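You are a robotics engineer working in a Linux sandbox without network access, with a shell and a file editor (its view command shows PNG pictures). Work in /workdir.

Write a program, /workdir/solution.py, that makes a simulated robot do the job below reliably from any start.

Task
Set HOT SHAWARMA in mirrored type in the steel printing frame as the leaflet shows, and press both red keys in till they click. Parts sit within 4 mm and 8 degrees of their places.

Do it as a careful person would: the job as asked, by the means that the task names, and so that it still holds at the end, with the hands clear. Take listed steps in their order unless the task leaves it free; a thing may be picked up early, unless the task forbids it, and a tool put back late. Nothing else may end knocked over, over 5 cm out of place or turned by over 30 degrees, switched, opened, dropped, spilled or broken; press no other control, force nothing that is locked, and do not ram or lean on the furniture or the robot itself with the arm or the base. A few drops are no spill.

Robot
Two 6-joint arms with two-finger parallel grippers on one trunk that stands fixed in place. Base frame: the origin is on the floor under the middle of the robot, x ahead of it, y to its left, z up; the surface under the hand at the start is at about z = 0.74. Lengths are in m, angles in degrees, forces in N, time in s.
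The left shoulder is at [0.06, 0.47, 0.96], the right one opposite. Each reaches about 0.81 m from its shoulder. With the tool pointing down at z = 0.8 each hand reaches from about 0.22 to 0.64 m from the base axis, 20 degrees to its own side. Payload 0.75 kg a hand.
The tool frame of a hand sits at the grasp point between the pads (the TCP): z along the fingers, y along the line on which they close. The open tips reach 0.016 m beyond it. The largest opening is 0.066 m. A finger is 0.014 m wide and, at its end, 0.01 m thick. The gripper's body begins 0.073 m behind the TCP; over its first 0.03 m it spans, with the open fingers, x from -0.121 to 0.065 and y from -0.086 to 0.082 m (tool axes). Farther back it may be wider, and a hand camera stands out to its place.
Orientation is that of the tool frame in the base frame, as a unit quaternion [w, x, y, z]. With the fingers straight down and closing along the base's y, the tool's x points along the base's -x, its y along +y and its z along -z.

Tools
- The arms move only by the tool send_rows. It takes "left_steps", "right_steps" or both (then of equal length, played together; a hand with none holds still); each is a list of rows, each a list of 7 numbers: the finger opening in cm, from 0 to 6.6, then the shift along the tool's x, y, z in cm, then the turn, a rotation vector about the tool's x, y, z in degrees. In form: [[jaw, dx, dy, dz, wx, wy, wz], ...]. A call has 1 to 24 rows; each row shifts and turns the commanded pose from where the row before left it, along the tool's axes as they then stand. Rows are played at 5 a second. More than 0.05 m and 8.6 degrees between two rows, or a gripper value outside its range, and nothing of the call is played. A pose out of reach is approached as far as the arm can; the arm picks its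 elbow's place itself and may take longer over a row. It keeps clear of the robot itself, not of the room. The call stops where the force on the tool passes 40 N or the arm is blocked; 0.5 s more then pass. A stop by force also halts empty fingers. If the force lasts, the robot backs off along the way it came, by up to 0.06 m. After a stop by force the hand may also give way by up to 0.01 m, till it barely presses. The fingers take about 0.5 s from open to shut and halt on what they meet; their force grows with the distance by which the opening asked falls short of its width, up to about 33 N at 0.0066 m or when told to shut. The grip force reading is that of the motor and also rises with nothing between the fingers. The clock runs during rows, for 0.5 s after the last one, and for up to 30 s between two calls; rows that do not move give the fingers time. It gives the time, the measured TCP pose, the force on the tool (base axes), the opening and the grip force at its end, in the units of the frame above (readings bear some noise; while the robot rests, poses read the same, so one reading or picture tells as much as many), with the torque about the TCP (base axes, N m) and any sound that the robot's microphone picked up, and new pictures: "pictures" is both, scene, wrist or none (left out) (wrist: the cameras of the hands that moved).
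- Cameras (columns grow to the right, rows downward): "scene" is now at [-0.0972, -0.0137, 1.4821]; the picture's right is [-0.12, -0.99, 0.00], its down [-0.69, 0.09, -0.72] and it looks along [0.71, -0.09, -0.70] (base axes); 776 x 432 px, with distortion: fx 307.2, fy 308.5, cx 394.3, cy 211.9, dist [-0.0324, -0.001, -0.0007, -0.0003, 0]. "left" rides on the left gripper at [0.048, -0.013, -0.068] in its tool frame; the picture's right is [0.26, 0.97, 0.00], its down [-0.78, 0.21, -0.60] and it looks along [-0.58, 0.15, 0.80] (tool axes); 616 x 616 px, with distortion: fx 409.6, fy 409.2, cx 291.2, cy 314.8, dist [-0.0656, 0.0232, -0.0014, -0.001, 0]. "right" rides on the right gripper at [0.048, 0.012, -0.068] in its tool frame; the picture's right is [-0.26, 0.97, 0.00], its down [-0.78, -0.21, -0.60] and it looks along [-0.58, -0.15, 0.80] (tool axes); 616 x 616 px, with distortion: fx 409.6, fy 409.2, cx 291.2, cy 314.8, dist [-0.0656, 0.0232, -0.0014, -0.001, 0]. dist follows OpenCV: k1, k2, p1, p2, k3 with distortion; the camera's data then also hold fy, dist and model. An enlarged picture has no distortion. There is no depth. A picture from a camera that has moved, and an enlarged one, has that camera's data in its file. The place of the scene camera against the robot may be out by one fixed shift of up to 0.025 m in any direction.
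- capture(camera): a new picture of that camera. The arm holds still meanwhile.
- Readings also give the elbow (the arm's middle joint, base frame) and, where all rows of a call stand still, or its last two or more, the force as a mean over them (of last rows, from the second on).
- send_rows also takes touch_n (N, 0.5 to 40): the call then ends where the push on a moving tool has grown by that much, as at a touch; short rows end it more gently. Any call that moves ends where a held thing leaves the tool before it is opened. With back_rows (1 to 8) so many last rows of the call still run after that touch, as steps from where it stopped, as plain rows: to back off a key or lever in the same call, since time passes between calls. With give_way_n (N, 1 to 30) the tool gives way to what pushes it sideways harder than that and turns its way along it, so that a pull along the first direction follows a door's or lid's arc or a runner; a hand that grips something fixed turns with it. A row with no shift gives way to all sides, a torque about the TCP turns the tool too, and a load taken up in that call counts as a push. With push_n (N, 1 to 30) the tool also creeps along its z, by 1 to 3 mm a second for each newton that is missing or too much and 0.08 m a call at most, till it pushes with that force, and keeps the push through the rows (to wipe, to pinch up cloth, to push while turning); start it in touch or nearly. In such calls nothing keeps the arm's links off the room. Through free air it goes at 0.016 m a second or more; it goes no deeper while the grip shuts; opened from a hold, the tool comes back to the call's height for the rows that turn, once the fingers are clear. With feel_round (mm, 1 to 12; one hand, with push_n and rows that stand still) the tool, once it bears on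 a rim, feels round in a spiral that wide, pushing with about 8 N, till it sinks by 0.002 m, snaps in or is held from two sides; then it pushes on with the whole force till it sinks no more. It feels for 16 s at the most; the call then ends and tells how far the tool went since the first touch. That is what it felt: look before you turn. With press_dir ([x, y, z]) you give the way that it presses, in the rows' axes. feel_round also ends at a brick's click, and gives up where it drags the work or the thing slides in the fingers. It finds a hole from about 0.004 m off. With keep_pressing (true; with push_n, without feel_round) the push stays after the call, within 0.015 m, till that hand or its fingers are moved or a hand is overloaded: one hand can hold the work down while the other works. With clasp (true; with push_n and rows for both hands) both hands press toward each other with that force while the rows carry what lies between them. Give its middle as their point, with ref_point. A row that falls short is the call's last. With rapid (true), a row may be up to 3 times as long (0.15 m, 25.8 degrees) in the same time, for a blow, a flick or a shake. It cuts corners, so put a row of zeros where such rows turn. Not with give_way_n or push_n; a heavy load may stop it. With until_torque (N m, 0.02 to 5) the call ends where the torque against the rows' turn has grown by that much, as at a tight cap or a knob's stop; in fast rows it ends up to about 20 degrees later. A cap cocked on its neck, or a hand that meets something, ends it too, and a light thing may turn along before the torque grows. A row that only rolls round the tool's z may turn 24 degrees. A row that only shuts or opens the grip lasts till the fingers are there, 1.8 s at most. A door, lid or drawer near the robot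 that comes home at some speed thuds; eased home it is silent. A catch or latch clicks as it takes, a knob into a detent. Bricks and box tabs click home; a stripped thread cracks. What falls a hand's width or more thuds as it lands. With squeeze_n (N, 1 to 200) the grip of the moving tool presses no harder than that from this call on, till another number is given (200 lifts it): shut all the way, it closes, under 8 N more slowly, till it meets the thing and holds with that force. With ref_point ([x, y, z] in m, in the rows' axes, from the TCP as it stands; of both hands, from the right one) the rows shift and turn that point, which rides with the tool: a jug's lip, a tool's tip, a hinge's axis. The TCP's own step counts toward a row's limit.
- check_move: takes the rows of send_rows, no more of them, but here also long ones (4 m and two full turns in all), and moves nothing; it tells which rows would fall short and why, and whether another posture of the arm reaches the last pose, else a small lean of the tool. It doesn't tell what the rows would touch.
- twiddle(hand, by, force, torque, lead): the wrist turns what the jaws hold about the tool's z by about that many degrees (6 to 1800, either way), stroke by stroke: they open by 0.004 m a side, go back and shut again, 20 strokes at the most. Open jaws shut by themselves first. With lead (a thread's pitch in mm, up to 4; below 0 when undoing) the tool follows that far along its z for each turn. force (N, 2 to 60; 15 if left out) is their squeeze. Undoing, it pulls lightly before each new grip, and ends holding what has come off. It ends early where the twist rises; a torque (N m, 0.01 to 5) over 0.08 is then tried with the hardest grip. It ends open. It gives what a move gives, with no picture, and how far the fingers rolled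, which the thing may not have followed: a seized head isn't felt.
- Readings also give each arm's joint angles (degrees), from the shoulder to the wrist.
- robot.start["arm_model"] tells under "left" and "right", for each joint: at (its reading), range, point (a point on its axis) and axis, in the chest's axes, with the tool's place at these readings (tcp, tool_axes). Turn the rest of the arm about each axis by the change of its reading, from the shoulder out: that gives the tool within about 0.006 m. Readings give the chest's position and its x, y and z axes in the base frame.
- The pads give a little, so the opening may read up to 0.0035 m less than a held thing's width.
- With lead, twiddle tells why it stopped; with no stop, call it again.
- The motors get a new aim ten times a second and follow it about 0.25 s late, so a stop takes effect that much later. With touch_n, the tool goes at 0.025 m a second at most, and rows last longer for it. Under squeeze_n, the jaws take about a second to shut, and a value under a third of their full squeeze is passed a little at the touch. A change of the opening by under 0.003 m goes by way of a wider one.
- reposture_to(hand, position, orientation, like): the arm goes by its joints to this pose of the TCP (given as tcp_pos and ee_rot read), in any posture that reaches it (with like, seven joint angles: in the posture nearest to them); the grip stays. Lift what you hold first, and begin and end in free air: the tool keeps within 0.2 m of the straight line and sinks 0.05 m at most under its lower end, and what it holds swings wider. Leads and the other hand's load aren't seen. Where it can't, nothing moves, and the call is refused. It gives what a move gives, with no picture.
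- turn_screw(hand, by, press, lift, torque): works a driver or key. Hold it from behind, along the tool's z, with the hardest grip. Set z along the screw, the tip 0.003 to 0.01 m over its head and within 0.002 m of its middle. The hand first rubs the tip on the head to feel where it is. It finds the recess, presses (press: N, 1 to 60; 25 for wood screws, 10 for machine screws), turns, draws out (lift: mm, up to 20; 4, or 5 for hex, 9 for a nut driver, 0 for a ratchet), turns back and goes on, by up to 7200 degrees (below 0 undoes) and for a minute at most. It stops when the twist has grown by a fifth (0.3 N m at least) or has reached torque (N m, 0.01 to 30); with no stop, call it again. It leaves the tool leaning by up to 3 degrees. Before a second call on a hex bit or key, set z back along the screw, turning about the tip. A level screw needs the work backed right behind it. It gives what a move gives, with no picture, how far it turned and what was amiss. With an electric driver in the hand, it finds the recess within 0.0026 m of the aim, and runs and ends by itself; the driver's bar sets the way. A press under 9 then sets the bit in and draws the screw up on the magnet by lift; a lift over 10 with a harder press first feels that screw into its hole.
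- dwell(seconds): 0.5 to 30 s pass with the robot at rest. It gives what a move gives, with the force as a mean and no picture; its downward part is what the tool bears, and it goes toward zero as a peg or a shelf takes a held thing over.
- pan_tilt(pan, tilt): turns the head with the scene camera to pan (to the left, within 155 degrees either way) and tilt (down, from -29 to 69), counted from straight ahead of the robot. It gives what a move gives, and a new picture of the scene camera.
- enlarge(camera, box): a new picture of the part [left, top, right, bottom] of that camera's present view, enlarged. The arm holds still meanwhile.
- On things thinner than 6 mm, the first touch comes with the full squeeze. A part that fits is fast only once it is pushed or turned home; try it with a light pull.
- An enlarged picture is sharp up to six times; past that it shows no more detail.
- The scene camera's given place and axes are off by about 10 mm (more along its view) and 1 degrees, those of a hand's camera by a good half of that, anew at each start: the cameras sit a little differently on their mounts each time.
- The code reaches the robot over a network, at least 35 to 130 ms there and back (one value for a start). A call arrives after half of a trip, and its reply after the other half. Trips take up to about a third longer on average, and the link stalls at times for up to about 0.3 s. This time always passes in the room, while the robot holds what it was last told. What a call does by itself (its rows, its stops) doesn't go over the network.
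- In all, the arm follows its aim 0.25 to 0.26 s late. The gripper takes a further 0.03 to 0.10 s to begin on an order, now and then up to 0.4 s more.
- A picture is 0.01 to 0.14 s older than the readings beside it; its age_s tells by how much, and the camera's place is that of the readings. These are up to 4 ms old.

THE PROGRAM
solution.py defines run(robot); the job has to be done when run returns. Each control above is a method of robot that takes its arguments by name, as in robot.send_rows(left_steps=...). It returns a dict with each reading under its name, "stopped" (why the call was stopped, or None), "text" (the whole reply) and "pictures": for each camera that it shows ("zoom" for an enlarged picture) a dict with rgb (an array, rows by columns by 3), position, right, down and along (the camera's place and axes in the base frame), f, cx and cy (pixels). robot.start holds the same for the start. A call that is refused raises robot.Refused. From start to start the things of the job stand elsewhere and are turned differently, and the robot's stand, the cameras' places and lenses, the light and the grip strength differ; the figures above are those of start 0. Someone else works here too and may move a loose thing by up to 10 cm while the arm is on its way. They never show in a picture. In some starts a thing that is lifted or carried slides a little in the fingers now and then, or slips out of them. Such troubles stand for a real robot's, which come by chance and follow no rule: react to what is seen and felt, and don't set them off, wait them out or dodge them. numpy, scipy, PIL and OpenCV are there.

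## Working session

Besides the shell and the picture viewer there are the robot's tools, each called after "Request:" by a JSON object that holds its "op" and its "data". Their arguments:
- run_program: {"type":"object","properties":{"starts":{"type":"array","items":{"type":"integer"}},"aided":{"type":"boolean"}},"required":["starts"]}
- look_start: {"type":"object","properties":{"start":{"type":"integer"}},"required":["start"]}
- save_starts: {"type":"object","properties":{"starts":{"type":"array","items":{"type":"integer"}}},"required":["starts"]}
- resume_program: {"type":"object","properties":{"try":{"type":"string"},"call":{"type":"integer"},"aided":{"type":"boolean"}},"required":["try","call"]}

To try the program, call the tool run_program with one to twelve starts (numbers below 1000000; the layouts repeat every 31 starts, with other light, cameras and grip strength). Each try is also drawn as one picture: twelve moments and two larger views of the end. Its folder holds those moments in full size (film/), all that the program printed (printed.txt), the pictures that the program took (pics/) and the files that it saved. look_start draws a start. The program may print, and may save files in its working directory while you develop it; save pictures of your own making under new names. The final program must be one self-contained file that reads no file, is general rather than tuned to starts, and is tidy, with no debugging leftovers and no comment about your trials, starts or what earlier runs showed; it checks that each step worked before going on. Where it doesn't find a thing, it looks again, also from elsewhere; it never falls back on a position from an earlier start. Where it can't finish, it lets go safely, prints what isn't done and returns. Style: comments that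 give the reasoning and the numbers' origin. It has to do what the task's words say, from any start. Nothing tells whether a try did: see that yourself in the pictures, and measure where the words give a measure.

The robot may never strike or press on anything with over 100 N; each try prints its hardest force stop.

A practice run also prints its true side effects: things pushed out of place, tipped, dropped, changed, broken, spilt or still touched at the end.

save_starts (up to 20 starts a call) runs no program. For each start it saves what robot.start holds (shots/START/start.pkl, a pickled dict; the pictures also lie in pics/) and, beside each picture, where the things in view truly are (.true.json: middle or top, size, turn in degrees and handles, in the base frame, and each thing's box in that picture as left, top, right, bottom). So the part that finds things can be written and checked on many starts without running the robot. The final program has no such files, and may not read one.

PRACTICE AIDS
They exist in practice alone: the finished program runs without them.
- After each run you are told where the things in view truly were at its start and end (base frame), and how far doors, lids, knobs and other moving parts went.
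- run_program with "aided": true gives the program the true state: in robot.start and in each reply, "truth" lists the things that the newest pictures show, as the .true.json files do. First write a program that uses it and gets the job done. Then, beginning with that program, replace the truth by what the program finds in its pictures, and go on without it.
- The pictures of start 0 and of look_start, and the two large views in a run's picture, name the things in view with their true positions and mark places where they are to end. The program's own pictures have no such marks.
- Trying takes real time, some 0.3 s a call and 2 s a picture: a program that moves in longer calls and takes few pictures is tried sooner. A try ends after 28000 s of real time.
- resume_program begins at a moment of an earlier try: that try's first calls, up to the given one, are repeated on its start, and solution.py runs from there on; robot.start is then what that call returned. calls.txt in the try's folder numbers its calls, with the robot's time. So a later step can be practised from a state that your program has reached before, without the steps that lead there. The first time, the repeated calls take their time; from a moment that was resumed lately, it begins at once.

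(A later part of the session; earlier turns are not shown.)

Request:
{"op": "run_program", "data": {"starts": [47,48,49,79,80,110], "aided": true}}

```text
start 47: the program crashed; ended at 28 s after 23 calls; force stops 0; side effects: none; picture: runs/036_start47/film.png
truly, at the start (base frame, m): steel printing frame middle [0.279, -0.033, 0.749], turned -84.0 degrees; yellow spacing bar middle [0.356, -0.216, 0.746], turned -20.0 degrees; spit picture block middle [0.517, 0.18, 0.752], turned 128.0 degrees; letter h block middle [0.39, -0.141, 0.752], turned 74.0 degrees; letter o block middle [0.429, -0.093, 0.752], turned -74.0 degrees; letter t block middle [0.407, 0.066, 0.752], turned 101.0 degrees; spit picture block middle [0.578, 0.091, 0.752], turned -162.0 degrees; letter s block middle [0.64, 0.035, 0.752], turned -66.0 degrees; letter h block middle [0.353, 0.132, 0.752], turned 138.0 degrees; letter a block middle [0.301, 0.177, 0.752], turned -118.0 degrees; letter w block middle [0.606, -0.201, 0.752], turned -179.0 degrees; letter a block middle [0.553, -0.229, 0.752], turned 146.0 degrees; letter r block middle [0.448, -0.289, 0.752], turned -87.0 degrees; letter m block middle [0.38, -0.016, 0.752], turned 121.0 degrees; letter a block middle [0.54, -0.056, 0.752], turned 137.0 degrees; red locking key middle [0.504, 0.073, 0.75], turned 177.0 degrees
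truly, at the end (base frame, m): steel printing frame middle [0.279, -0.033, 0.749], turned -84.0 degrees; yellow spacing bar middle [0.356, -0.216, 0.746], turned -20.0 degrees; spit picture block middle [0.517, 0.18, 0.752], turned 128.0 degrees; letter h block middle [0.39, -0.141, 0.752], turned 74.0 degrees; letter o block middle [0.429, -0.093, 0.752], turned -74.0 degrees; letter t block middle [0.407, 0.066, 0.752], turned 101.0 degrees; spit picture block middle [0.578, 0.091, 0.752], turned -162.0 degrees; letter s block middle [0.64, 0.035, 0.752], turned -66.0 degrees; letter h block middle [0.353, 0.132, 0.752], turned 138.0 degrees; letter a block middle [0.301, 0.177, 0.752], turned -118.0 degrees; letter w block middle [0.606, -0.201, 0.752], turned -179.0 degrees; letter a block middle [0.553, -0.229, 0.752], turned 146.0 degrees; letter r block middle [0.448, -0.289, 0.752], turned -87.0 degrees; letter m block middle [0.38, -0.016, 0.752], turned 121.0 degrees; letter a block middle [0.54, -0.056, 0.752], turned 137.0 degrees; red locking key middle [0.504, 0.073, 0.75], turned 177.0 degrees
Traceback (most recent call last):
  File "solution.py", line 2290, in run
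    job=Job(robot);job.attempt(job.calibrate);save(job,'cal')
                   ~~~~~~~~~~~^^^^^^^^^^^^^^^
  File "solution.py", line 2168, in attempt
    step()
    ~~~~^^
  File "solution.py", line 1755, in calibrate
    add_hand_view(views, self.peer(arm, *posture), self.things)
                         ~~~~~~~~~^^^^^^^^^^^^^^^
  File "solution.py", line 1701, in peer
    return arm.look()
           ~~~~~~~~^^
  File "solution.py", line 863, in look
    self.note(reply)
    ~~~~~~~~~^^^^^^^
  File "solution.py", line 825, in note
    w, x, y, z = reply[self.side + "_ee_rot"]
                 ~~~~~^^^^^^^^^^^^^^^^^^^^^^^
KeyError: 'right_ee_rot'

start 48: the program crashed; ended at 29 s after 23 calls; force stops 0; side effects: none; picture: runs/036_start48/film.png
truly, at the start (base frame, m): steel printing frame middle [0.281, -0.137, 0.749], turned -94.0 degrees; yellow spacing bar middle [0.313, -0.296, 0.746], turned 5.0 degrees; spit picture block middle [0.505, -0.122, 0.752], turned -137.0 degrees; letter h block middle [0.527, -0.325, 0.752], turned -56.0 degrees; letter o block middle [0.443, -0.364, 0.752], turned -82.0 degrees; letter t block middle [0.478, -0.305, 0.752], turned -81.0 degrees; spit picture block middle [0.505, 0.002, 0.752], turned 127.0 degrees; letter s block middle [0.44, -0.138, 0.752], turned 2.0 degrees; letter h block middle [0.394, 0.012, 0.752], turned 34.0 degrees; letter a block middle [0.625, -0.207, 0.752], turned 71.0 degrees; letter w block middle [0.565, -0.202, 0.752], turned -150.0 degrees; letter a block middle [0.592, -0.482, 0.752], turned 167.0 degrees; letter r block middle [0.403, -0.065, 0.752], turned 49.0 degrees; letter m block middle [0.61, 0.016, 0.752], turned 162.0 degrees; letter a block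 middle [0.59, 0.111, 0.752], turned -81.0 degrees; red locking key middle [0.267, 0.034, 0.75], turned 58.0 degrees
truly, at the end (base frame, m): steel printing frame middle [0.281, -0.137, 0.749], turned -94.0 degrees; yellow spacing bar middle [0.313, -0.296, 0.746], turned 5.0 degrees; spit picture block middle [0.505, -0.122, 0.752], turned -137.0 degrees; letter h block middle [0.527, -0.325, 0.752], turned -56.0 degrees; letter o block middle [0.443, -0.364, 0.752], turned -82.0 degrees; letter t block middle [0.478, -0.305, 0.752], turned -81.0 degrees; spit picture block middle [0.505, 0.002, 0.752], turned 127.0 degrees; letter s block middle [0.44, -0.138, 0.752], turned 2.0 degrees; letter h block middle [0.394, 0.012, 0.752], turned 34.0 degrees; letter a block middle [0.625, -0.207, 0.752], turned 71.0 degrees; letter w block middle [0.565, -0.202, 0.752], turned -150.0 degrees; letter a block middle [0.592, -0.482, 0.752], turned 167.0 degrees; letter r block middle [0.403, -0.065, 0.752], turned 49.0 degrees; letter m block middle [0.61, 0.016, 0.752], turned 162.0 degrees; letter a block middle [0.59, 0.111, 0.752], turned -81.0 degrees; red locking key middle [0.267, 0.034, 0.75], turned 58.0 degrees
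Traceback (most recent call last):
  File "solution.py", line 2290, in run
    job=Job(robot);job.attempt(job.calibrate);save(job,'cal')
                   ~~~~~~~~~~~^^^^^^^^^^^^^^^
  File "solution.py", line 2168, in attempt
    step()
    ~~~~^^
  File "solution.py", line 1755, in calibrate
    add_hand_view(views, self.peer(arm, *posture), self.things)
                         ~~~~~~~~~^^^^^^^^^^^^^^^
  File "solution.py", line 1701, in peer
    return arm.look()
           ~~~~~~~~^^
  File "solution.py", line 863, in look
    self.note(reply)
    ~~~~~~~~~^^^^^^^
  File "solution.py", line 825, in note
    w, x, y, z = reply[self.side + "_ee_rot"]
                 ~~~~~^^^^^^^^^^^^^^^^^^^^^^^
KeyError: 'right_ee_rot'

start 49: the program crashed; ended at 31 s after 23 calls; force stops 0; side effects: none; picture: runs/036_start49/film.png
truly, at the start (base frame, m): steel printing frame middle [0.302, -0.109, 0.749], turned -86.0 degrees; yellow spacing bar middle [0.331, -0.347, 0.746], turned -15.0 degrees; spit picture block middle [0.464, -0.331, 0.752], turned 74.0 degrees; letter h block middle [0.539, 0.07, 0.752], turned 70.0 degrees; letter o block middle [0.478, -0.016, 0.752], turned -71.0 degrees; letter t block middle [0.26, -0.271, 0.752], turned 102.0 degrees; spit picture block middle [0.499, -0.107, 0.752], turned -113.0 degrees; letter s block middle [0.387, -0.248, 0.752], turned 143.0 degrees; letter h block middle [0.455, 0.07, 0.752], turned -18.0 degrees; letter a block middle [0.397, -0.165, 0.752], turned 113.0 degrees; letter w block middle [0.427, -0.107, 0.752], turned 93.0 degrees; letter a block middle [0.603, -0.114, 0.752], turned 13.0 degrees; letter r block middle [0.555, -0.141, 0.752], turned 167.0 degrees; letter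 m block middle [0.395, -0.016, 0.752], turned 6.0 degrees; letter a block middle [0.243, 0.037, 0.752], turned 12.0 degrees; red locking key middle [0.332, 0.12, 0.75], turned 104.0 degrees
truly, at the end (base frame, m): steel printing frame middle [0.302, -0.109, 0.749], turned -86.0 degrees; yellow spacing bar middle [0.331, -0.347, 0.746], turned -15.0 degrees; spit picture block middle [0.464, -0.331, 0.752], turned 74.0 degrees; letter h block middle [0.539, 0.07, 0.752], turned 70.0 degrees; letter o block middle [0.478, -0.016, 0.752], turned -71.0 degrees; letter t block middle [0.26, -0.271, 0.752], turned 102.0 degrees; spit picture block middle [0.499, -0.107, 0.752], turned -113.0 degrees; letter s block middle [0.387, -0.248, 0.752], turned 143.0 degrees; letter h block middle [0.455, 0.07, 0.752], turned -18.0 degrees; letter a block middle [0.397, -0.165, 0.752], turned 113.0 degrees; letter w block middle [0.427, -0.107, 0.752], turned 93.0 degrees; letter a block middle [0.603, -0.114, 0.752], turned 13.0 degrees; letter r block middle [0.555, -0.141, 0.752], turned 167.0 degrees; letter m block middle [0.395, -0.016, 0.752], turned 6.0 degrees; letter a block middle [0.243, 0.037, 0.752], turned 12.0 degrees; red locking key middle [0.332, 0.12, 0.75], turned 104.0 degrees
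Traceback (most recent call last):
  File "solution.py", line 2290, in run
    job=Job(robot);job.attempt(job.calibrate);save(job,'cal')
                   ~~~~~~~~~~~^^^^^^^^^^^^^^^
  File "solution.py", line 2168, in attempt
    step()
    ~~~~^^
  File "solution.py", line 1755, in calibrate
    add_hand_view(views, self.peer(arm, *posture), self.things)
                         ~~~~~~~~~^^^^^^^^^^^^^^^
  File "solution.py", line 1701, in peer
    return arm.look()
           ~~~~~~~~^^
  File "solution.py", line 863, in look
    self.note(reply)
    ~~~~~~~~~^^^^^^^
  File "solution.py", line 825, in note
    w, x, y, z = reply[self.side + "_ee_rot"]
                 ~~~~~^^^^^^^^^^^^^^^^^^^^^^^
KeyError: 'right_ee_rot'

start 79: the program crashed; ended at 32 s after 23 calls; force stops 0; side effects: none; picture: runs/036_start79/film.png
truly, at the start (base frame, m): steel printing frame middle [0.281, -0.137, 0.749], turned -94.0 degrees; yellow spacing bar middle [0.313, -0.296, 0.746], turned 5.0 degrees; spit picture block middle [0.505, -0.122, 0.752], turned -137.0 degrees; letter h block middle [0.527, -0.325, 0.752], turned -56.0 degrees; letter o block middle [0.443, -0.364, 0.752], turned -82.0 degrees; letter t block middle [0.478, -0.305, 0.752], turned -81.0 degrees; spit picture block middle [0.505, 0.002, 0.752], turned 127.0 degrees; letter s block middle [0.44, -0.138, 0.752], turned 2.0 degrees; letter h block middle [0.394, 0.012, 0.752], turned 34.0 degrees; letter a block middle [0.625, -0.207, 0.752], turned 71.0 degrees; letter w block middle [0.565, -0.202, 0.752], turned -150.0 degrees; letter a block middle [0.592, -0.482, 0.752], turned 167.0 degrees; letter r block middle [0.403, -0.065, 0.752], turned 49.0 degrees; letter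 m block middle [0.61, 0.016, 0.752], turned 162.0 degrees; letter a block middle [0.59, 0.111, 0.752], turned -81.0 degrees; red locking key middle [0.267, 0.034, 0.75], turned 58.0 degrees
truly, at the end (base frame, m): steel printing frame middle [0.281, -0.137, 0.749], turned -94.0 degrees; yellow spacing bar middle [0.313, -0.296, 0.746], turned 5.0 degrees; spit picture block middle [0.505, -0.122, 0.752], turned -137.0 degrees; letter h block middle [0.527, -0.325, 0.752], turned -56.0 degrees; letter o block middle [0.443, -0.364, 0.752], turned -82.0 degrees; letter t block middle [0.478, -0.305, 0.752], turned -81.0 degrees; spit picture block middle [0.505, 0.002, 0.752], turned 127.0 degrees; letter s block middle [0.44, -0.138, 0.752], turned 2.0 degrees; letter h block middle [0.394, 0.012, 0.752], turned 34.0 degrees; letter a block middle [0.625, -0.207, 0.752], turned 71.0 degrees; letter w block middle [0.565, -0.202, 0.752], turned -150.0 degrees; letter a block middle [0.592, -0.482, 0.752], turned 167.0 degrees; letter r block middle [0.403, -0.065, 0.752], turned 49.0 degrees; letter m block middle [0.61, 0.016, 0.752], turned 162.0 degrees; letter a block middle [0.59, 0.111, 0.752], turned -81.0 degrees; red locking key middle [0.267, 0.034, 0.75], turned 58.0 degrees
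Traceback (most recent call last):
  File "solution.py", line 2290, in run
    job=Job(robot);job.attempt(job.calibrate);save(job,'cal')
                   ~~~~~~~~~~~^^^^^^^^^^^^^^^
  File "solution.py", line 2168, in attempt
    step()
    ~~~~^^
  File "solution.py", line 1755, in calibrate
    add_hand_view(views, self.peer(arm, *posture), self.things)
                         ~~~~~~~~~^^^^^^^^^^^^^^^
  File "solution.py", line 1701, in peer
    return arm.look()
           ~~~~~~~~^^
  File "solution.py", line 863, in look
    self.note(reply)
    ~~~~~~~~~^^^^^^^
  File "solution.py", line 825, in note
    w, x, y, z = reply[self.side + "_ee_rot"]
                 ~~~~~^^^^^^^^^^^^^^^^^^^^^^^
KeyError: 'right_ee_rot'

start 80: the program crashed; ended at 27 s after 23 calls; force stops 0; side effects: none; picture: runs/036_start80/film.png
truly, at the start (base frame, m): steel printing frame middle [0.302, -0.109, 0.749], turned -86.0 degrees; yellow spacing bar middle [0.33, -0.347, 0.746], turned -15.0 degrees; spit picture block middle [0.464, -0.332, 0.752], turned 74.0 degrees; letter h block middle [0.539, 0.069, 0.752], turned 70.0 degrees; letter o block middle [0.478, -0.016, 0.752], turned -71.0 degrees; letter t block middle [0.26, -0.272, 0.752], turned 102.0 degrees; spit picture block middle [0.499, -0.107, 0.752], turned -113.0 degrees; letter s block middle [0.387, -0.248, 0.752], turned 143.0 degrees; letter h block middle [0.455, 0.07, 0.752], turned -18.0 degrees; letter a block middle [0.397, -0.165, 0.752], turned 113.0 degrees; letter w block middle [0.427, -0.107, 0.752], turned 93.0 degrees; letter a block middle [0.602, -0.114, 0.752], turned 13.0 degrees; letter r block middle [0.555, -0.141, 0.752], turned 167.0 degrees; letter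 m block middle [0.395, -0.016, 0.752], turned 6.0 degrees; letter a block middle [0.243, 0.037, 0.752], turned 12.0 degrees; red locking key middle [0.332, 0.119, 0.75], turned 104.0 degrees
truly, at the end (base frame, m): steel printing frame middle [0.302, -0.109, 0.749], turned -86.0 degrees; yellow spacing bar middle [0.33, -0.347, 0.746], turned -15.0 degrees; spit picture block middle [0.464, -0.332, 0.752], turned 74.0 degrees; letter h block middle [0.539, 0.069, 0.752], turned 70.0 degrees; letter o block middle [0.478, -0.016, 0.752], turned -71.0 degrees; letter t block middle [0.26, -0.272, 0.752], turned 102.0 degrees; spit picture block middle [0.499, -0.107, 0.752], turned -113.0 degrees; letter s block middle [0.387, -0.248, 0.752], turned 143.0 degrees; letter h block middle [0.455, 0.07, 0.752], turned -18.0 degrees; letter a block middle [0.397, -0.165, 0.752], turned 113.0 degrees; letter w block middle [0.427, -0.107, 0.752], turned 93.0 degrees; letter a block middle [0.602, -0.114, 0.752], turned 13.0 degrees; letter r block middle [0.555, -0.141, 0.752], turned 167.0 degrees; letter m block middle [0.395, -0.016, 0.752], turned 6.0 degrees; letter a block middle [0.243, 0.037, 0.752], turned 12.0 degrees; red locking key middle [0.332, 0.119, 0.75], turned 104.0 degrees
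Traceback (most recent call last):
  File "solution.py", line 2290, in run
    job=Job(robot);job.attempt(job.calibrate);save(job,'cal')
                   ~~~~~~~~~~~^^^^^^^^^^^^^^^
  File "solution.py", line 2168, in attempt
    step()
    ~~~~^^
  File "solution.py", line 1755, in calibrate
    add_hand_view(views, self.peer(arm, *posture), self.things)
                         ~~~~~~~~~^^^^^^^^^^^^^^^
  File "solution.py", line 1701, in peer
    return arm.look()
           ~~~~~~~~^^
  File "solution.py", line 863, in look
    self.note(reply)
    ~~~~~~~~~^^^^^^^
  File "solution.py", line 825, in note
    w, x, y, z = reply[self.side + "_ee_rot"]
                 ~~~~~^^^^^^^^^^^^^^^^^^^^^^^
KeyError: 'right_ee_rot'

start 110: the program crashed; ended at 30 s after 23 calls; force stops 0; side effects: none; picture: runs/036_start110/film.png
truly, at the start (base frame, m): steel printing frame middle [0.281, -0.137, 0.749], turned -94.0 degrees; yellow spacing bar middle [0.313, -0.296, 0.746], turned 5.0 degrees; spit picture block middle [0.505, -0.122, 0.752], turned -137.0 degrees; letter h block middle [0.527, -0.325, 0.752], turned -56.0 degrees; letter o block middle [0.443, -0.364, 0.752], turned -82.0 degrees; letter t block middle [0.478, -0.305, 0.752], turned -81.0 degrees; spit picture block middle [0.505, 0.002, 0.752], turned 127.0 degrees; letter s block middle [0.44, -0.138, 0.752], turned 2.0 degrees; letter h block middle [0.394, 0.012, 0.752], turned 34.0 degrees; letter a block middle [0.625, -0.207, 0.752], turned 71.0 degrees; letter w block middle [0.565, -0.202, 0.752], turned -150.0 degrees; letter a block middle [0.592, -0.482, 0.752], turned 167.0 degrees; letter r block middle [0.403, -0.065, 0.752], turned 49.0 degrees; letter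 m block middle [0.61, 0.016, 0.752], turned 162.0 degrees; letter a block middle [0.59, 0.111, 0.752], turned -81.0 degrees; red locking key middle [0.267, 0.034, 0.75], turned 58.0 degrees
truly, at the end (base frame, m): steel printing frame middle [0.281, -0.137, 0.749], turned -94.0 degrees; yellow spacing bar middle [0.313, -0.296, 0.746], turned 5.0 degrees; spit picture block middle [0.505, -0.122, 0.752], turned -137.0 degrees; letter h block middle [0.527, -0.325, 0.752], turned -56.0 degrees; letter o block middle [0.443, -0.364, 0.752], turned -82.0 degrees; letter t block middle [0.478, -0.305, 0.752], turned -81.0 degrees; spit picture block middle [0.505, 0.002, 0.752], turned 127.0 degrees; letter s block middle [0.44, -0.138, 0.752], turned 2.0 degrees; letter h block middle [0.394, 0.012, 0.752], turned 34.0 degrees; letter a block middle [0.625, -0.207, 0.752], turned 71.0 degrees; letter w block middle [0.565, -0.202, 0.752], turned -150.0 degrees; letter a block middle [0.592, -0.482, 0.752], turned 167.0 degrees; letter r block middle [0.403, -0.065, 0.752], turned 49.0 degrees; letter m block middle [0.61, 0.016, 0.752], turned 162.0 degrees; letter a block middle [0.59, 0.111, 0.752], turned -81.0 degrees; red locking key middle [0.267, 0.034, 0.75], turned 58.0 degrees
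Traceback (most recent call last):
  File "solution.py", line 2290, in run
    job=Job(robot);job.attempt(job.calibrate);save(job,'cal')
                   ~~~~~~~~~~~^^^^^^^^^^^^^^^
  File "solution.py", line 2168, in attempt
    step()
    ~~~~^^
  File "solution.py", line 1755, in calibrate
    add_hand_view(views, self.peer(arm, *posture), self.things)
                         ~~~~~~~~~^^^^^^^^^^^^^^^
  File "solution.py", line 1701, in peer
    return arm.look()
           ~~~~~~~~^^
  File "solution.py", line 863, in look
    self.note(reply)
    ~~~~~~~~~^^^^^^^
  File "solution.py", line 825, in note
    w, x, y, z = reply[self.side + "_ee_rot"]
                 ~~~~~^^^^^^^^^^^^^^^^^^^^^^^
KeyError: 'right_ee_rot'
```

```bash
cd /workdir && wc -l src/* && cat src/e_arm.py
```

```text
    98 src/a_geom.py
   209 src/b_model.py
   207 src/c_view.py
   187 src/d_search.py
   261 src/e_arm.py
   101 src/f_calibrate.py
   101 src/g_space.py
   137 src/g_stray.py
   290 src/h_plan.py
   604 src/i_job.py
  2195 total


# ----------------------------------------------------------------------------
# An arm: where it truly is, and how to bring it somewhere in spite of its soft joints
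# ----------------------------------------------------------------------------

DOWN = np.diag([-1.0, 1.0, -1.0])    # the tool's axes with the fingers down, at heading 0
WRIST = 0.2                          # from the wrist's centre to the TCP
WIDEST = 66 * MM


class Trouble(Exception):
    """A step did not work out, and the robot has to look again before it goes on."""


def hand_pose(position, heading, lean=(0, 0, 0)):
    return pose(turn(lean) @ turn(heading * UP) @ DOWN, position)


def lean_of(T):
    return np.cross(-UP, T[:3, 2]) / np.sinc(np.arccos(np.clip(-T[2, 2], -1, 1)) / np.pi)


def heading_of(T):
    return yaw_of(turn(-lean_of(T)) @ T[:3, :3] @ DOWN)


class Chain:
    """The six joints of an arm, as the robot describes them."""

    def __init__(self, model, chest):
        self.joints = [i for i, axis in enumerate(model["axis"]) if any(axis)]
        self.rest, self.range = (np.array(model[key])[self.joints] * DEG for key in ("at", "range"))
        self.points = apply(chest, np.array(model["point"])[self.joints])
        self.axes = np.array([chest[:3, :3] @ model["axis"][i] / np.linalg.norm(model["axis"][i]) for i in self.joints])
        self.tool = chest @ pose(Rotation.from_matrix(np.transpose(model["tool_axes"])).as_matrix(), model["tcp"])
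        self.shoulder = self.points[1]
        upper = self.points[2] - self.shoulder
        self.lengths = np.linalg.norm([upper, self.to_wrist(self.tool) - upper], axis=1)
        # The least slope of the upper arm.
        self.lowest = np.arcsin(upper[2] / self.lengths[0]) - (self.range[1, 1] - self.rest[1])

    def forward(self, q):
        """The tool's pose, its Jacobian, and gravity's torque on each joint."""
        T, axes, points = np.eye(4), np.zeros((6, 3)), np.zeros((6, 3))
        for j, angle in enumerate(q - self.rest):
            axes[j], points[j] = T[:3, :3] @ self.axes[j], apply(T, self.points[j])
            R = turn(self.axes[j] * angle)
            T = T @ pose(R, self.points[j] - R @ self.points[j])
        T = T @ self.tool
        # Upper arm, forearm and hand are taken as 9 N each, at their middles.
        middles = (points[[1, 2, 4]] + (points[2], points[4], T[:3, 3])) / 2
        levers = (middles - points[:, None]) * (np.array([1, 2, 5]) >= np.arange(6)[:, None])[..., None]
        torque = (axes * np.cross(levers.sum(1), -9 * UP)).sum(1)
        return T, np.c_[np.cross(axes, T[:3, 3] - points), axes].T, torque

    def to_wrist(self, T):
        return T[:3, 3] - WRIST * T[:3, 2] - self.shoulder

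    def margins(self, T):
        """How much further the shoulder could lower the arm (that, not its length, limits its reach),
        and how much steeper than the forearm the hand points; in line with it the wrist would spin."""
        wrist, (upper, fore) = self.to_wrist(T), self.lengths
        stretch = np.linalg.norm(wrist)
        cosine = (upper ** 2 + stretch ** 2 - fore ** 2) / (2 * upper * stretch)
        if cosine > 0.99:
            return -np.inf, np.inf
        slope = np.arcsin(wrist[2] / stretch) + np.arccos(cosine)
        out = np.array([wrist[0], wrist[1], 0]) / np.hypot(*wrist[:2])
        forearm = (wrist - upper * (np.cos(slope) * out + np.sin(slope) * UP)) / fore
        return slope - self.lowest, np.arcsin(forearm[2] * (out @ T[:3, 2]) - (out @ forearm) * T[2, 2])

    def bearing(self, T):
        """The direction in which the arm points, and the hand's heading against that."""
        x, y, _ = self.to_wrist(T)
        return np.array([np.arctan2(y, x), wrap(heading_of(T) - np.arctan2(y, x))])

    def inverse(self, T, q=None):
        if q is None:
            q = self.rest.copy()
            q[[0, 5]] += (self.bearing(T) - self.bearing(self.tool)) * np.sign(self.axes[[0, 5], 2])
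        for _ in range(15):
            F, J, _ = self.forward(q)
            miss = np.r_[T[:3, 3] - F[:3, 3], turn_of(T[:3, :3] @ F[:3, :3].T)]
            if np.abs(miss).max() < 1e-6:
                break
            q = q + np.clip(np.linalg.solve(J.T @ J + 1e-6 * np.eye(6), J.T @ miss), -0.4, 0.4)
        return q

    def way(self, start, goal, pace):
        """Poses from start to goal, a row apart. The hand turns the way that its wrist can."""
        headings = [self.bearing(T).sum() for T in (start, goal)]
        ends = np.array([np.r_[T[:3, 3], h, lean_of(T)] for T, h in zip((start, goal), headings)])
        change = ends[1] - ends[0]
        count = int(max(np.linalg.norm(change[:3]) / pace, np.linalg.norm(change[3:]) / (7 * DEG))) + 1
        return [hand_pose(p[:3], p[3], p[4:]) for p in np.linspace(*ends, count + 1)[1:]]


class Arm:
    # The unknown errors, by their likely size: the joints' zeros, their bending per N m,
    # the place of the stand, and the camera's seat on the hand (most along its view).
    DOUBT = np.r_[np.array([1.5, 1.5, 1.5, 3, 3, 3]) * DEG, np.array([0.01, 0.1, 0.15, 0.6, 0.6, 0.01]) * DEG,
                  np.array([6, 6, 3]) * MM, np.array([0.4, 0.4, 0.4]) * DEG,
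                  np.array([6, 6, 12]) * MM, np.array([0.6, 0.6, 0.6]) * DEG]
    # Measured lag of each joint behind its aim: droop per N m, and friction, which grows with the load.
    DROOP = 0.12 * DEG
    FRICTION = np.array([0.22, 0.17, 0.15, 0.12, 0.08, 0.22]) * DEG
    FRICTION_PER_NM = np.array([0, 0.066, 0.08, 0, 0, 0]) * DEG
    LEVERS = np.array([0.5, 0.5, 0.35, 0.2, 0.2, 0.05])    # from each joint to the work, roughly

    def __init__(self, robot, side):
        start = robot.start
        self.robot, self.side = robot, side
        self.chain = Chain(start["arm_model"][side], pose(np.transpose(start["chest axes"]), start["chest position"]))
        self.errors = np.zeros(len(self.DOUBT))
        self.lead = np.zeros(6)    # how far each joint's aim is ahead of it, droop aside
        self.opening = WIDEST
        self.clicks = 0
        self.note(start)
        self.seat = inv(self.chain.forward(self.q)[0]) @ View(start["pictures"][side]).given

    def note(self, reply):
        """Takes in a reply. The joint readings are rounded, so the tool's pose is used to refine them."""
        w, x, y, z = reply[self.side + "_ee_rot"]
        q = np.array(reply[self.side + "_joint angles"])[self.chain.joints] * DEG
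        T, J, _ = self.chain.forward(q)
        rotation = Rotation.from_quat((x, y, z, w)).as_matrix()
        miss = np.r_[reply[self.side + "_tcp_pos"] - T[:3, 3], turn_of(rotation @ T[:3, :3].T)]
        weighted = J.T @ np.linalg.inv(spread(0.1, 0.07))
        self.q = q + np.linalg.solve(weighted @ J + np.eye(6) / (0.035 * DEG) ** 2, weighted @ miss)
        self.width, self.force = reply[self.side + "_width"], np.array(reply[self.side + "_ft_force"])

    def true(self, q, errors=None):
        """The tool's true pose at these joint readings."""
        errors = self.errors if errors is None else errors
        bent = q + errors[:6] + errors[6:12] * self.chain.forward(q)[2]
        stand = shift(*self.chain.shoulder) @ from_twist(errors[12:18]) @ shift(*-self.chain.shoulder)
        return stand @ self.chain.forward(bent)[0]

    @property
    def tool(self):
        return self.true(self.q)

    def mount(self, errors=None):
        """The camera's pose in the tool's axes."""
        return self.seat @ from_twist((self.errors if errors is None else errors)[18:])

    def camera(self, view, errors=None):
        return self.true(view.q, errors) @ self.mount(errors)

    def joints_for(self, T, q=None):
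        """The joint readings at which the tool is truly at T."""
        q = self.q if q is None else q
        for _ in range(3):
            q = self.chain.inverse(self.chain.forward(q)[0] @ inv(self.true(q)) @ T, q)
        return q

    def look(self):
        """A picture is older than the readings that come with it, so it counts only if the arm stands still."""
        for _ in range(4):
            before, reply = self.q, self.robot.capture(camera=self.side)
            self.note(reply)
            if np.abs((self.q - before) * self.LEVERS).max() < 0.3 * MM:
                break
            log("MOVING", (self.q - before) / DEG, self.q / DEG)
            self.note(self.robot.dwell(seconds=0.5))
        view = View(reply["pictures"][self.side])
        view.owner, view.q = self, self.chain.inverse(view.given @ inv(self.seat), self.q)
        view.T = self.camera(view)
        self.hide_fingers(view, inv(self.mount()))
        return view

    def hide_fingers(self, view, tool):
        view.hidden[:] = 0
        for side in (-1, 1):
            knuckle = (box_corners((0, 2, -62), (24, 20, -39)) * MM + (0, self.width / 2, 0)) * (1, side, 1)
            view.cover(view.hidden, apply(tool, finger_outline(side, self.width, 0.07)), 4)
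            view.cover(view.hidden, apply(tool, knuckle), 4)

    def send(self, rows, **options):
        reply = self.robot.send_rows(**{self.side + "_steps": np.array(rows).tolist()}, **options)
        self.note(reply)
        log("STOP", reply["stopped"], self.force, len(rows), self.opening / MM) if reply["stopped"] else 0
        self.clicks += bool(re.search("heard:.*(snap|click)", reply["text"]))
        return reply

    def friction(self, q):
        return self.FRICTION + self.FRICTION_PER_NM * np.abs(self.chain.forward(q)[2])

    def aim(self, q, lead):
        """The commanded pose that holds the joints at q."""
        return self.chain.forward(q + lead - self.DROOP * self.chain.forward(q)[2])[0]

    def follow(self, poses, touching=False, rest=0, **options):
        """Takes the tool through true poses. Each joint's aim leads it by its friction, the way
        it has to turn; without that a small move would leave some joints stuck and swing the
        hand sideways. In free air a joint that falls short is aimed anew from where it is;
        when `touching`, the shortfall is the push on the work, and is kept in mind."""
        while True:
            q, lead = self.q, np.clip(self.lead, -self.friction(self.q), self.friction(self.q))
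            aim, rows, sent = self.aim(self.q, self.lead), [], 0
            for T in poses:
                goal = self.joints_for(T, q)
                moves = np.abs(goal - q) * self.LEVERS > 0.25 * MM
                ahead = np.where(moves, np.sign(goal - q) * self.friction(goal), lead)
                step = twist_of(inv(aim) @ self.aim(goal, ahead))
                # Besides the limits of a row: a nearly straight elbow has to turn fast, and would swing on.
                parts = int(max(np.linalg.norm(step[:3]) / 0.049, np.linalg.norm(step[3:]) / (8.5 * DEG),
                                min(abs(goal[2] - q[2]) / (10 * DEG), 4))) + 1
                if len(rows) + parts + rest > 24 and rows:
                    break
                move, swing = step[:3] / parts, step[3:] / parts
                rows += [np.r_[self.opening * 100, turn(-k * swing) @ move * 100, swing / DEG] for k in range(parts)]
                q, lead, aim, sent = goal, ahead, self.aim(goal, ahead), sent + 1
            poses, before = poses[sent:], self.q
            reply = self.send(rows + [np.r_[self.opening * 100, np.zeros(6)]] * (0 if poses else rest), **options)
            self.lead = lead + q - self.q
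            if reply["stopped"]:
                self.lead = self.DROOP * self.chain.forward(self.q)[2]    # the aim is now the measured pose
                raise Trouble(reply["stopped"])
            if not touching:
                dragged = (self.q - before) * np.sign(lead) > 0.08 * DEG
                self.lead = np.clip(np.where(dragged, lead, self.lead), -self.friction(q), self.friction(q))
            if not poses:
                return reply

    def go(self, *goals, pace=0.04, **options):
        poses = [self.tool]
        for goal in goals:
            if np.abs(goal - poses[-1]).max() > 1e-6:
                poses += self.chain.way(poses[-1], goal, pace)
        return self.follow(poses[1:] or poses, **options)

    def grip(self, opening, **options):
        self.opening = opening
        return self.send([[opening * 100, 0, 0, 0, 0, 0, 0]], **options)

    def miss(self, goal, point=TIP):
        return apply(self.tool, point) - apply(goal, point)


class Head:
    """The scene camera. Its errors are a twist: up to 25 mm of shift, 10 mm more, and a degree."""
    DOUBT = np.r_[np.array([15, 15, 20]) * MM, np.array([0.8, 0.8, 0.8]) * DEG]

    def __init__(self, robot):
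        self.robot, self.errors = robot, np.zeros(6)
        # At this tilt the whole table lies in the middle of the picture.
        self.whole = View(robot.pan_tilt(pan=0, tilt=52)["pictures"]["scene"])

    def camera(self, view, errors=None):
        return view.given @ from_twist(self.errors if errors is None else errors)

    def look(self, low, high):
        """An enlarged picture of the table between two corners."""
        self.whole.T = self.camera(self.whole)
        pixels = np.clip(self.whole.pixels(box_corners((*low, TABLE), (*high, TABLE + FACE))), 0, self.whole.size - 1)
        box = [int(v) for v in (*pixels.min(0), *pixels.max(0))]
        view = View(self.robot.enlarge(camera="scene", box=box)["pictures"]["zoom"])
        view.owner, view.T = self, self.camera(view)
        return view
```

```bash
cd /workdir && cat src/f_calibrate.py && cat dev/mk.sh && cat dev/x8.py
```

```text
# ----------------------------------------------------------------------------
# Calibration. The readings are off by degrees and the slots leave 0.6 mm, so the
# errors of both arms and of the scene camera are worked out from pictures of the parts.
# ----------------------------------------------------------------------------

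def adjust(views):
    """Least squares over all sightings for the cameras' errors and the things' places on the table.
    view.sightings maps a thing, or None for the hand's own fingers, to its Fit."""
    owners = list(dict.fromkeys(view.owner for view in views))
    things = list(dict.fromkeys(thing for view in views for thing in view.sightings if thing))
    flat = np.eye(6)[:, [0, 1, 5]]
    # Each picture may be off by itself too, by what the model of the arm leaves out.
    doubts = ([owner.DOUBT for owner in owners] + [np.array([0.05, 0.05, 0.3])] * len(things)
              + [np.sqrt(np.diag(spread(0.25, 0.05)))] * len(views))
    ends = np.cumsum([len(d) for d in doubts])
    part = {key: slice(end - len(d), end) for key, d, end in zip(owners + things + views, doubts, ends)}
    prior, x = np.concatenate(doubts) ** -2, np.zeros(ends[-1])
    for owner in owners:
        x[part[owner]] = owner.errors
    starts = {thing: thing.T for thing in things}
    for tolerance in (1e4, 1e3, 100, 20, 10):
        H, g = np.diag(prior), -prior * x
        for view in views:
            owner = view.owner
            T = owner.camera(view)
            slope = np.array([twist_of(inv(T) @ owner.camera(view, owner.errors + 1e-5 * e))
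                              for e in np.eye(len(owner.errors))]).T / 1e-5
            view.T = T @ from_twist(x[part[view]])
            for thing, fit in view.sightings.items():
                seen = inv(view.T) @ thing.T if thing else inv(owner.mount())
                J = np.zeros((6, len(x)))
                if thing:
                    J[:, part[thing]], J[:, part[view]] = flat, -adjoint(inv(seen))
                    J[:, part[owner]] = J[:, part[view]] @ slope
                else:
                    J[:, part[owner]][:, -6:] = -adjoint(inv(seen))
                miss = twist_of(inv(seen) @ fit.free)
                # A wrong fit, or a thing that has been moved, loses its say step by step.
                fit.misfit = miss @ fit.weight @ miss
                weighted = J.T @ fit.weight / (1 + fit.misfit / tolerance)
                H, g = H + weighted @ J, g + weighted @ miss
        x += np.linalg.solve(H, g)
        for owner in owners:
            owner.errors = x[part[owner]].copy()
        for thing in things:
            thing.T = starts[thing] @ from_twist(flat @ x[part[thing]])


def fit_fingers(arm, view):
    """The tool's pose in the camera's axes: first the shift that puts the most contrast
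    across the fingers' outline, then the fit."""
    edges, tool = finger_edges(arm.width), inv(arm.mount())
    light = np.log(view.light(3))
    moves = np.array(list(itertools.product(range(-16, 17), range(-16, 17), range(-26, 27, 2)))) * MM
    contrast = 0
    for edge, side in itertools.product(edges[::4], (-1, 1)):
        point = apply(tool, edge[:3] + side * 1.5 * MM * edge[6:9])
        pixels = np.int32(np.clip(view.project(point + moves), 0, view.size - 1))
        contrast = contrast - side * light[pixels[:, 1], pixels[:, 0]]
    return Fit(view, lambda eye: edges, shift(*moves[contrast.argmax()]) @ tool, spread(3, 0.5), 10, 0 * view.hidden)


def facing_like(name, T, other):
    """T, turned round if the part looks the same both ways and that brings it nearer the other pose."""
    return T @ spin(z=np.pi) if name in SAME_BOTH_WAYS and T[:3, 0] @ other[:3, 0] < 0 else T


def sight(view, things, slip):
    """Fits every thing that should be in the picture, if it is within `slip` of its place."""
    sightings = {}
    for thing in things:
        seen = inv(view.T) @ thing.T
        near = view.owner.__class__ is Head or 0.04 < seen[2, 3] < 0.3
        in_view = view.inside(view.project(apply(seen, corners(thing.name)))).sum()
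        if near and in_view >= (2 if thing.name == "bar" else 6):
            fit = fit_part(view, thing.name, seen, spread(slip / MM, 2), np.clip(slip * view.f[0] / seen[2, 3], 4, 16))
            if fit.good(0.65):
                sightings[thing] = fit
    return sightings


def add_hand_view(views, view, things):
    """Brings one more picture of a hand's camera into the calibration."""
    fingers = fit_fingers(view.owner, view)
    own = {None: fingers} if fingers.good(0.75) else {}
    if own:
        view.owner.hide_fingers(view, fingers.T)
    # The letters are told apart by their faces, so they are recognised however far off the readings are.
    view.sightings = dict(own)
    for found in find_type(view, view.T[:2, 3] - 0.2, view.T[:2, 3] + 0.2, spread([0, 0, 10], [4, 4, 0])):
        known = min(things, key=lambda t: np.linalg.norm(t.at - found.at) + (t.name != found.name))
        T = facing_like(found.name, found.T, known.T)
        if (known.name == found.name and found.score > 0.65 and np.linalg.norm(known.at - found.at) < 0.07
                and abs(wrap(yaw_of(T) - yaw_of(known.T))) < 15 * DEG):
            view.sightings[known] = fit_part(view, known.name, inv(view.T) @ T, spread(3, 3), 4)
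    views.append(view)
    adjust(views)
    view.sightings = {**own, **view.sightings, **sight(view, things, 3 * MM)}
    adjust(views)
#!/bin/bash
# builds solution.py from src: plain (log lines stripped), or with an experiment file and saved state
cd /workdir
if [ -n "$1" ]; then cat src/*.py dev/dbg.py > solution.py
 if [ -n "$2" ]; then echo "BLOB='$(base64 -w0 $2)'" >> solution.py; fi
 cat $1 >> solution.py
else cat src/*.py | grep -vE '^\s*log\(' > solution.py; fi
python3 -c "import ast;ast.parse(open('solution.py').read())"
def run(robot):
    robot=calls(robot);t=time.time()
    job=Job(robot);job.attempt(job.calibrate);save(job,'cal')
    job.work();job.finish();builtins.print('FAILED' if job.undone() else 'DONE',job.undone(),job.faults);save(job,'end')
    print('time',time.time()-t)
    judge(robot)
```

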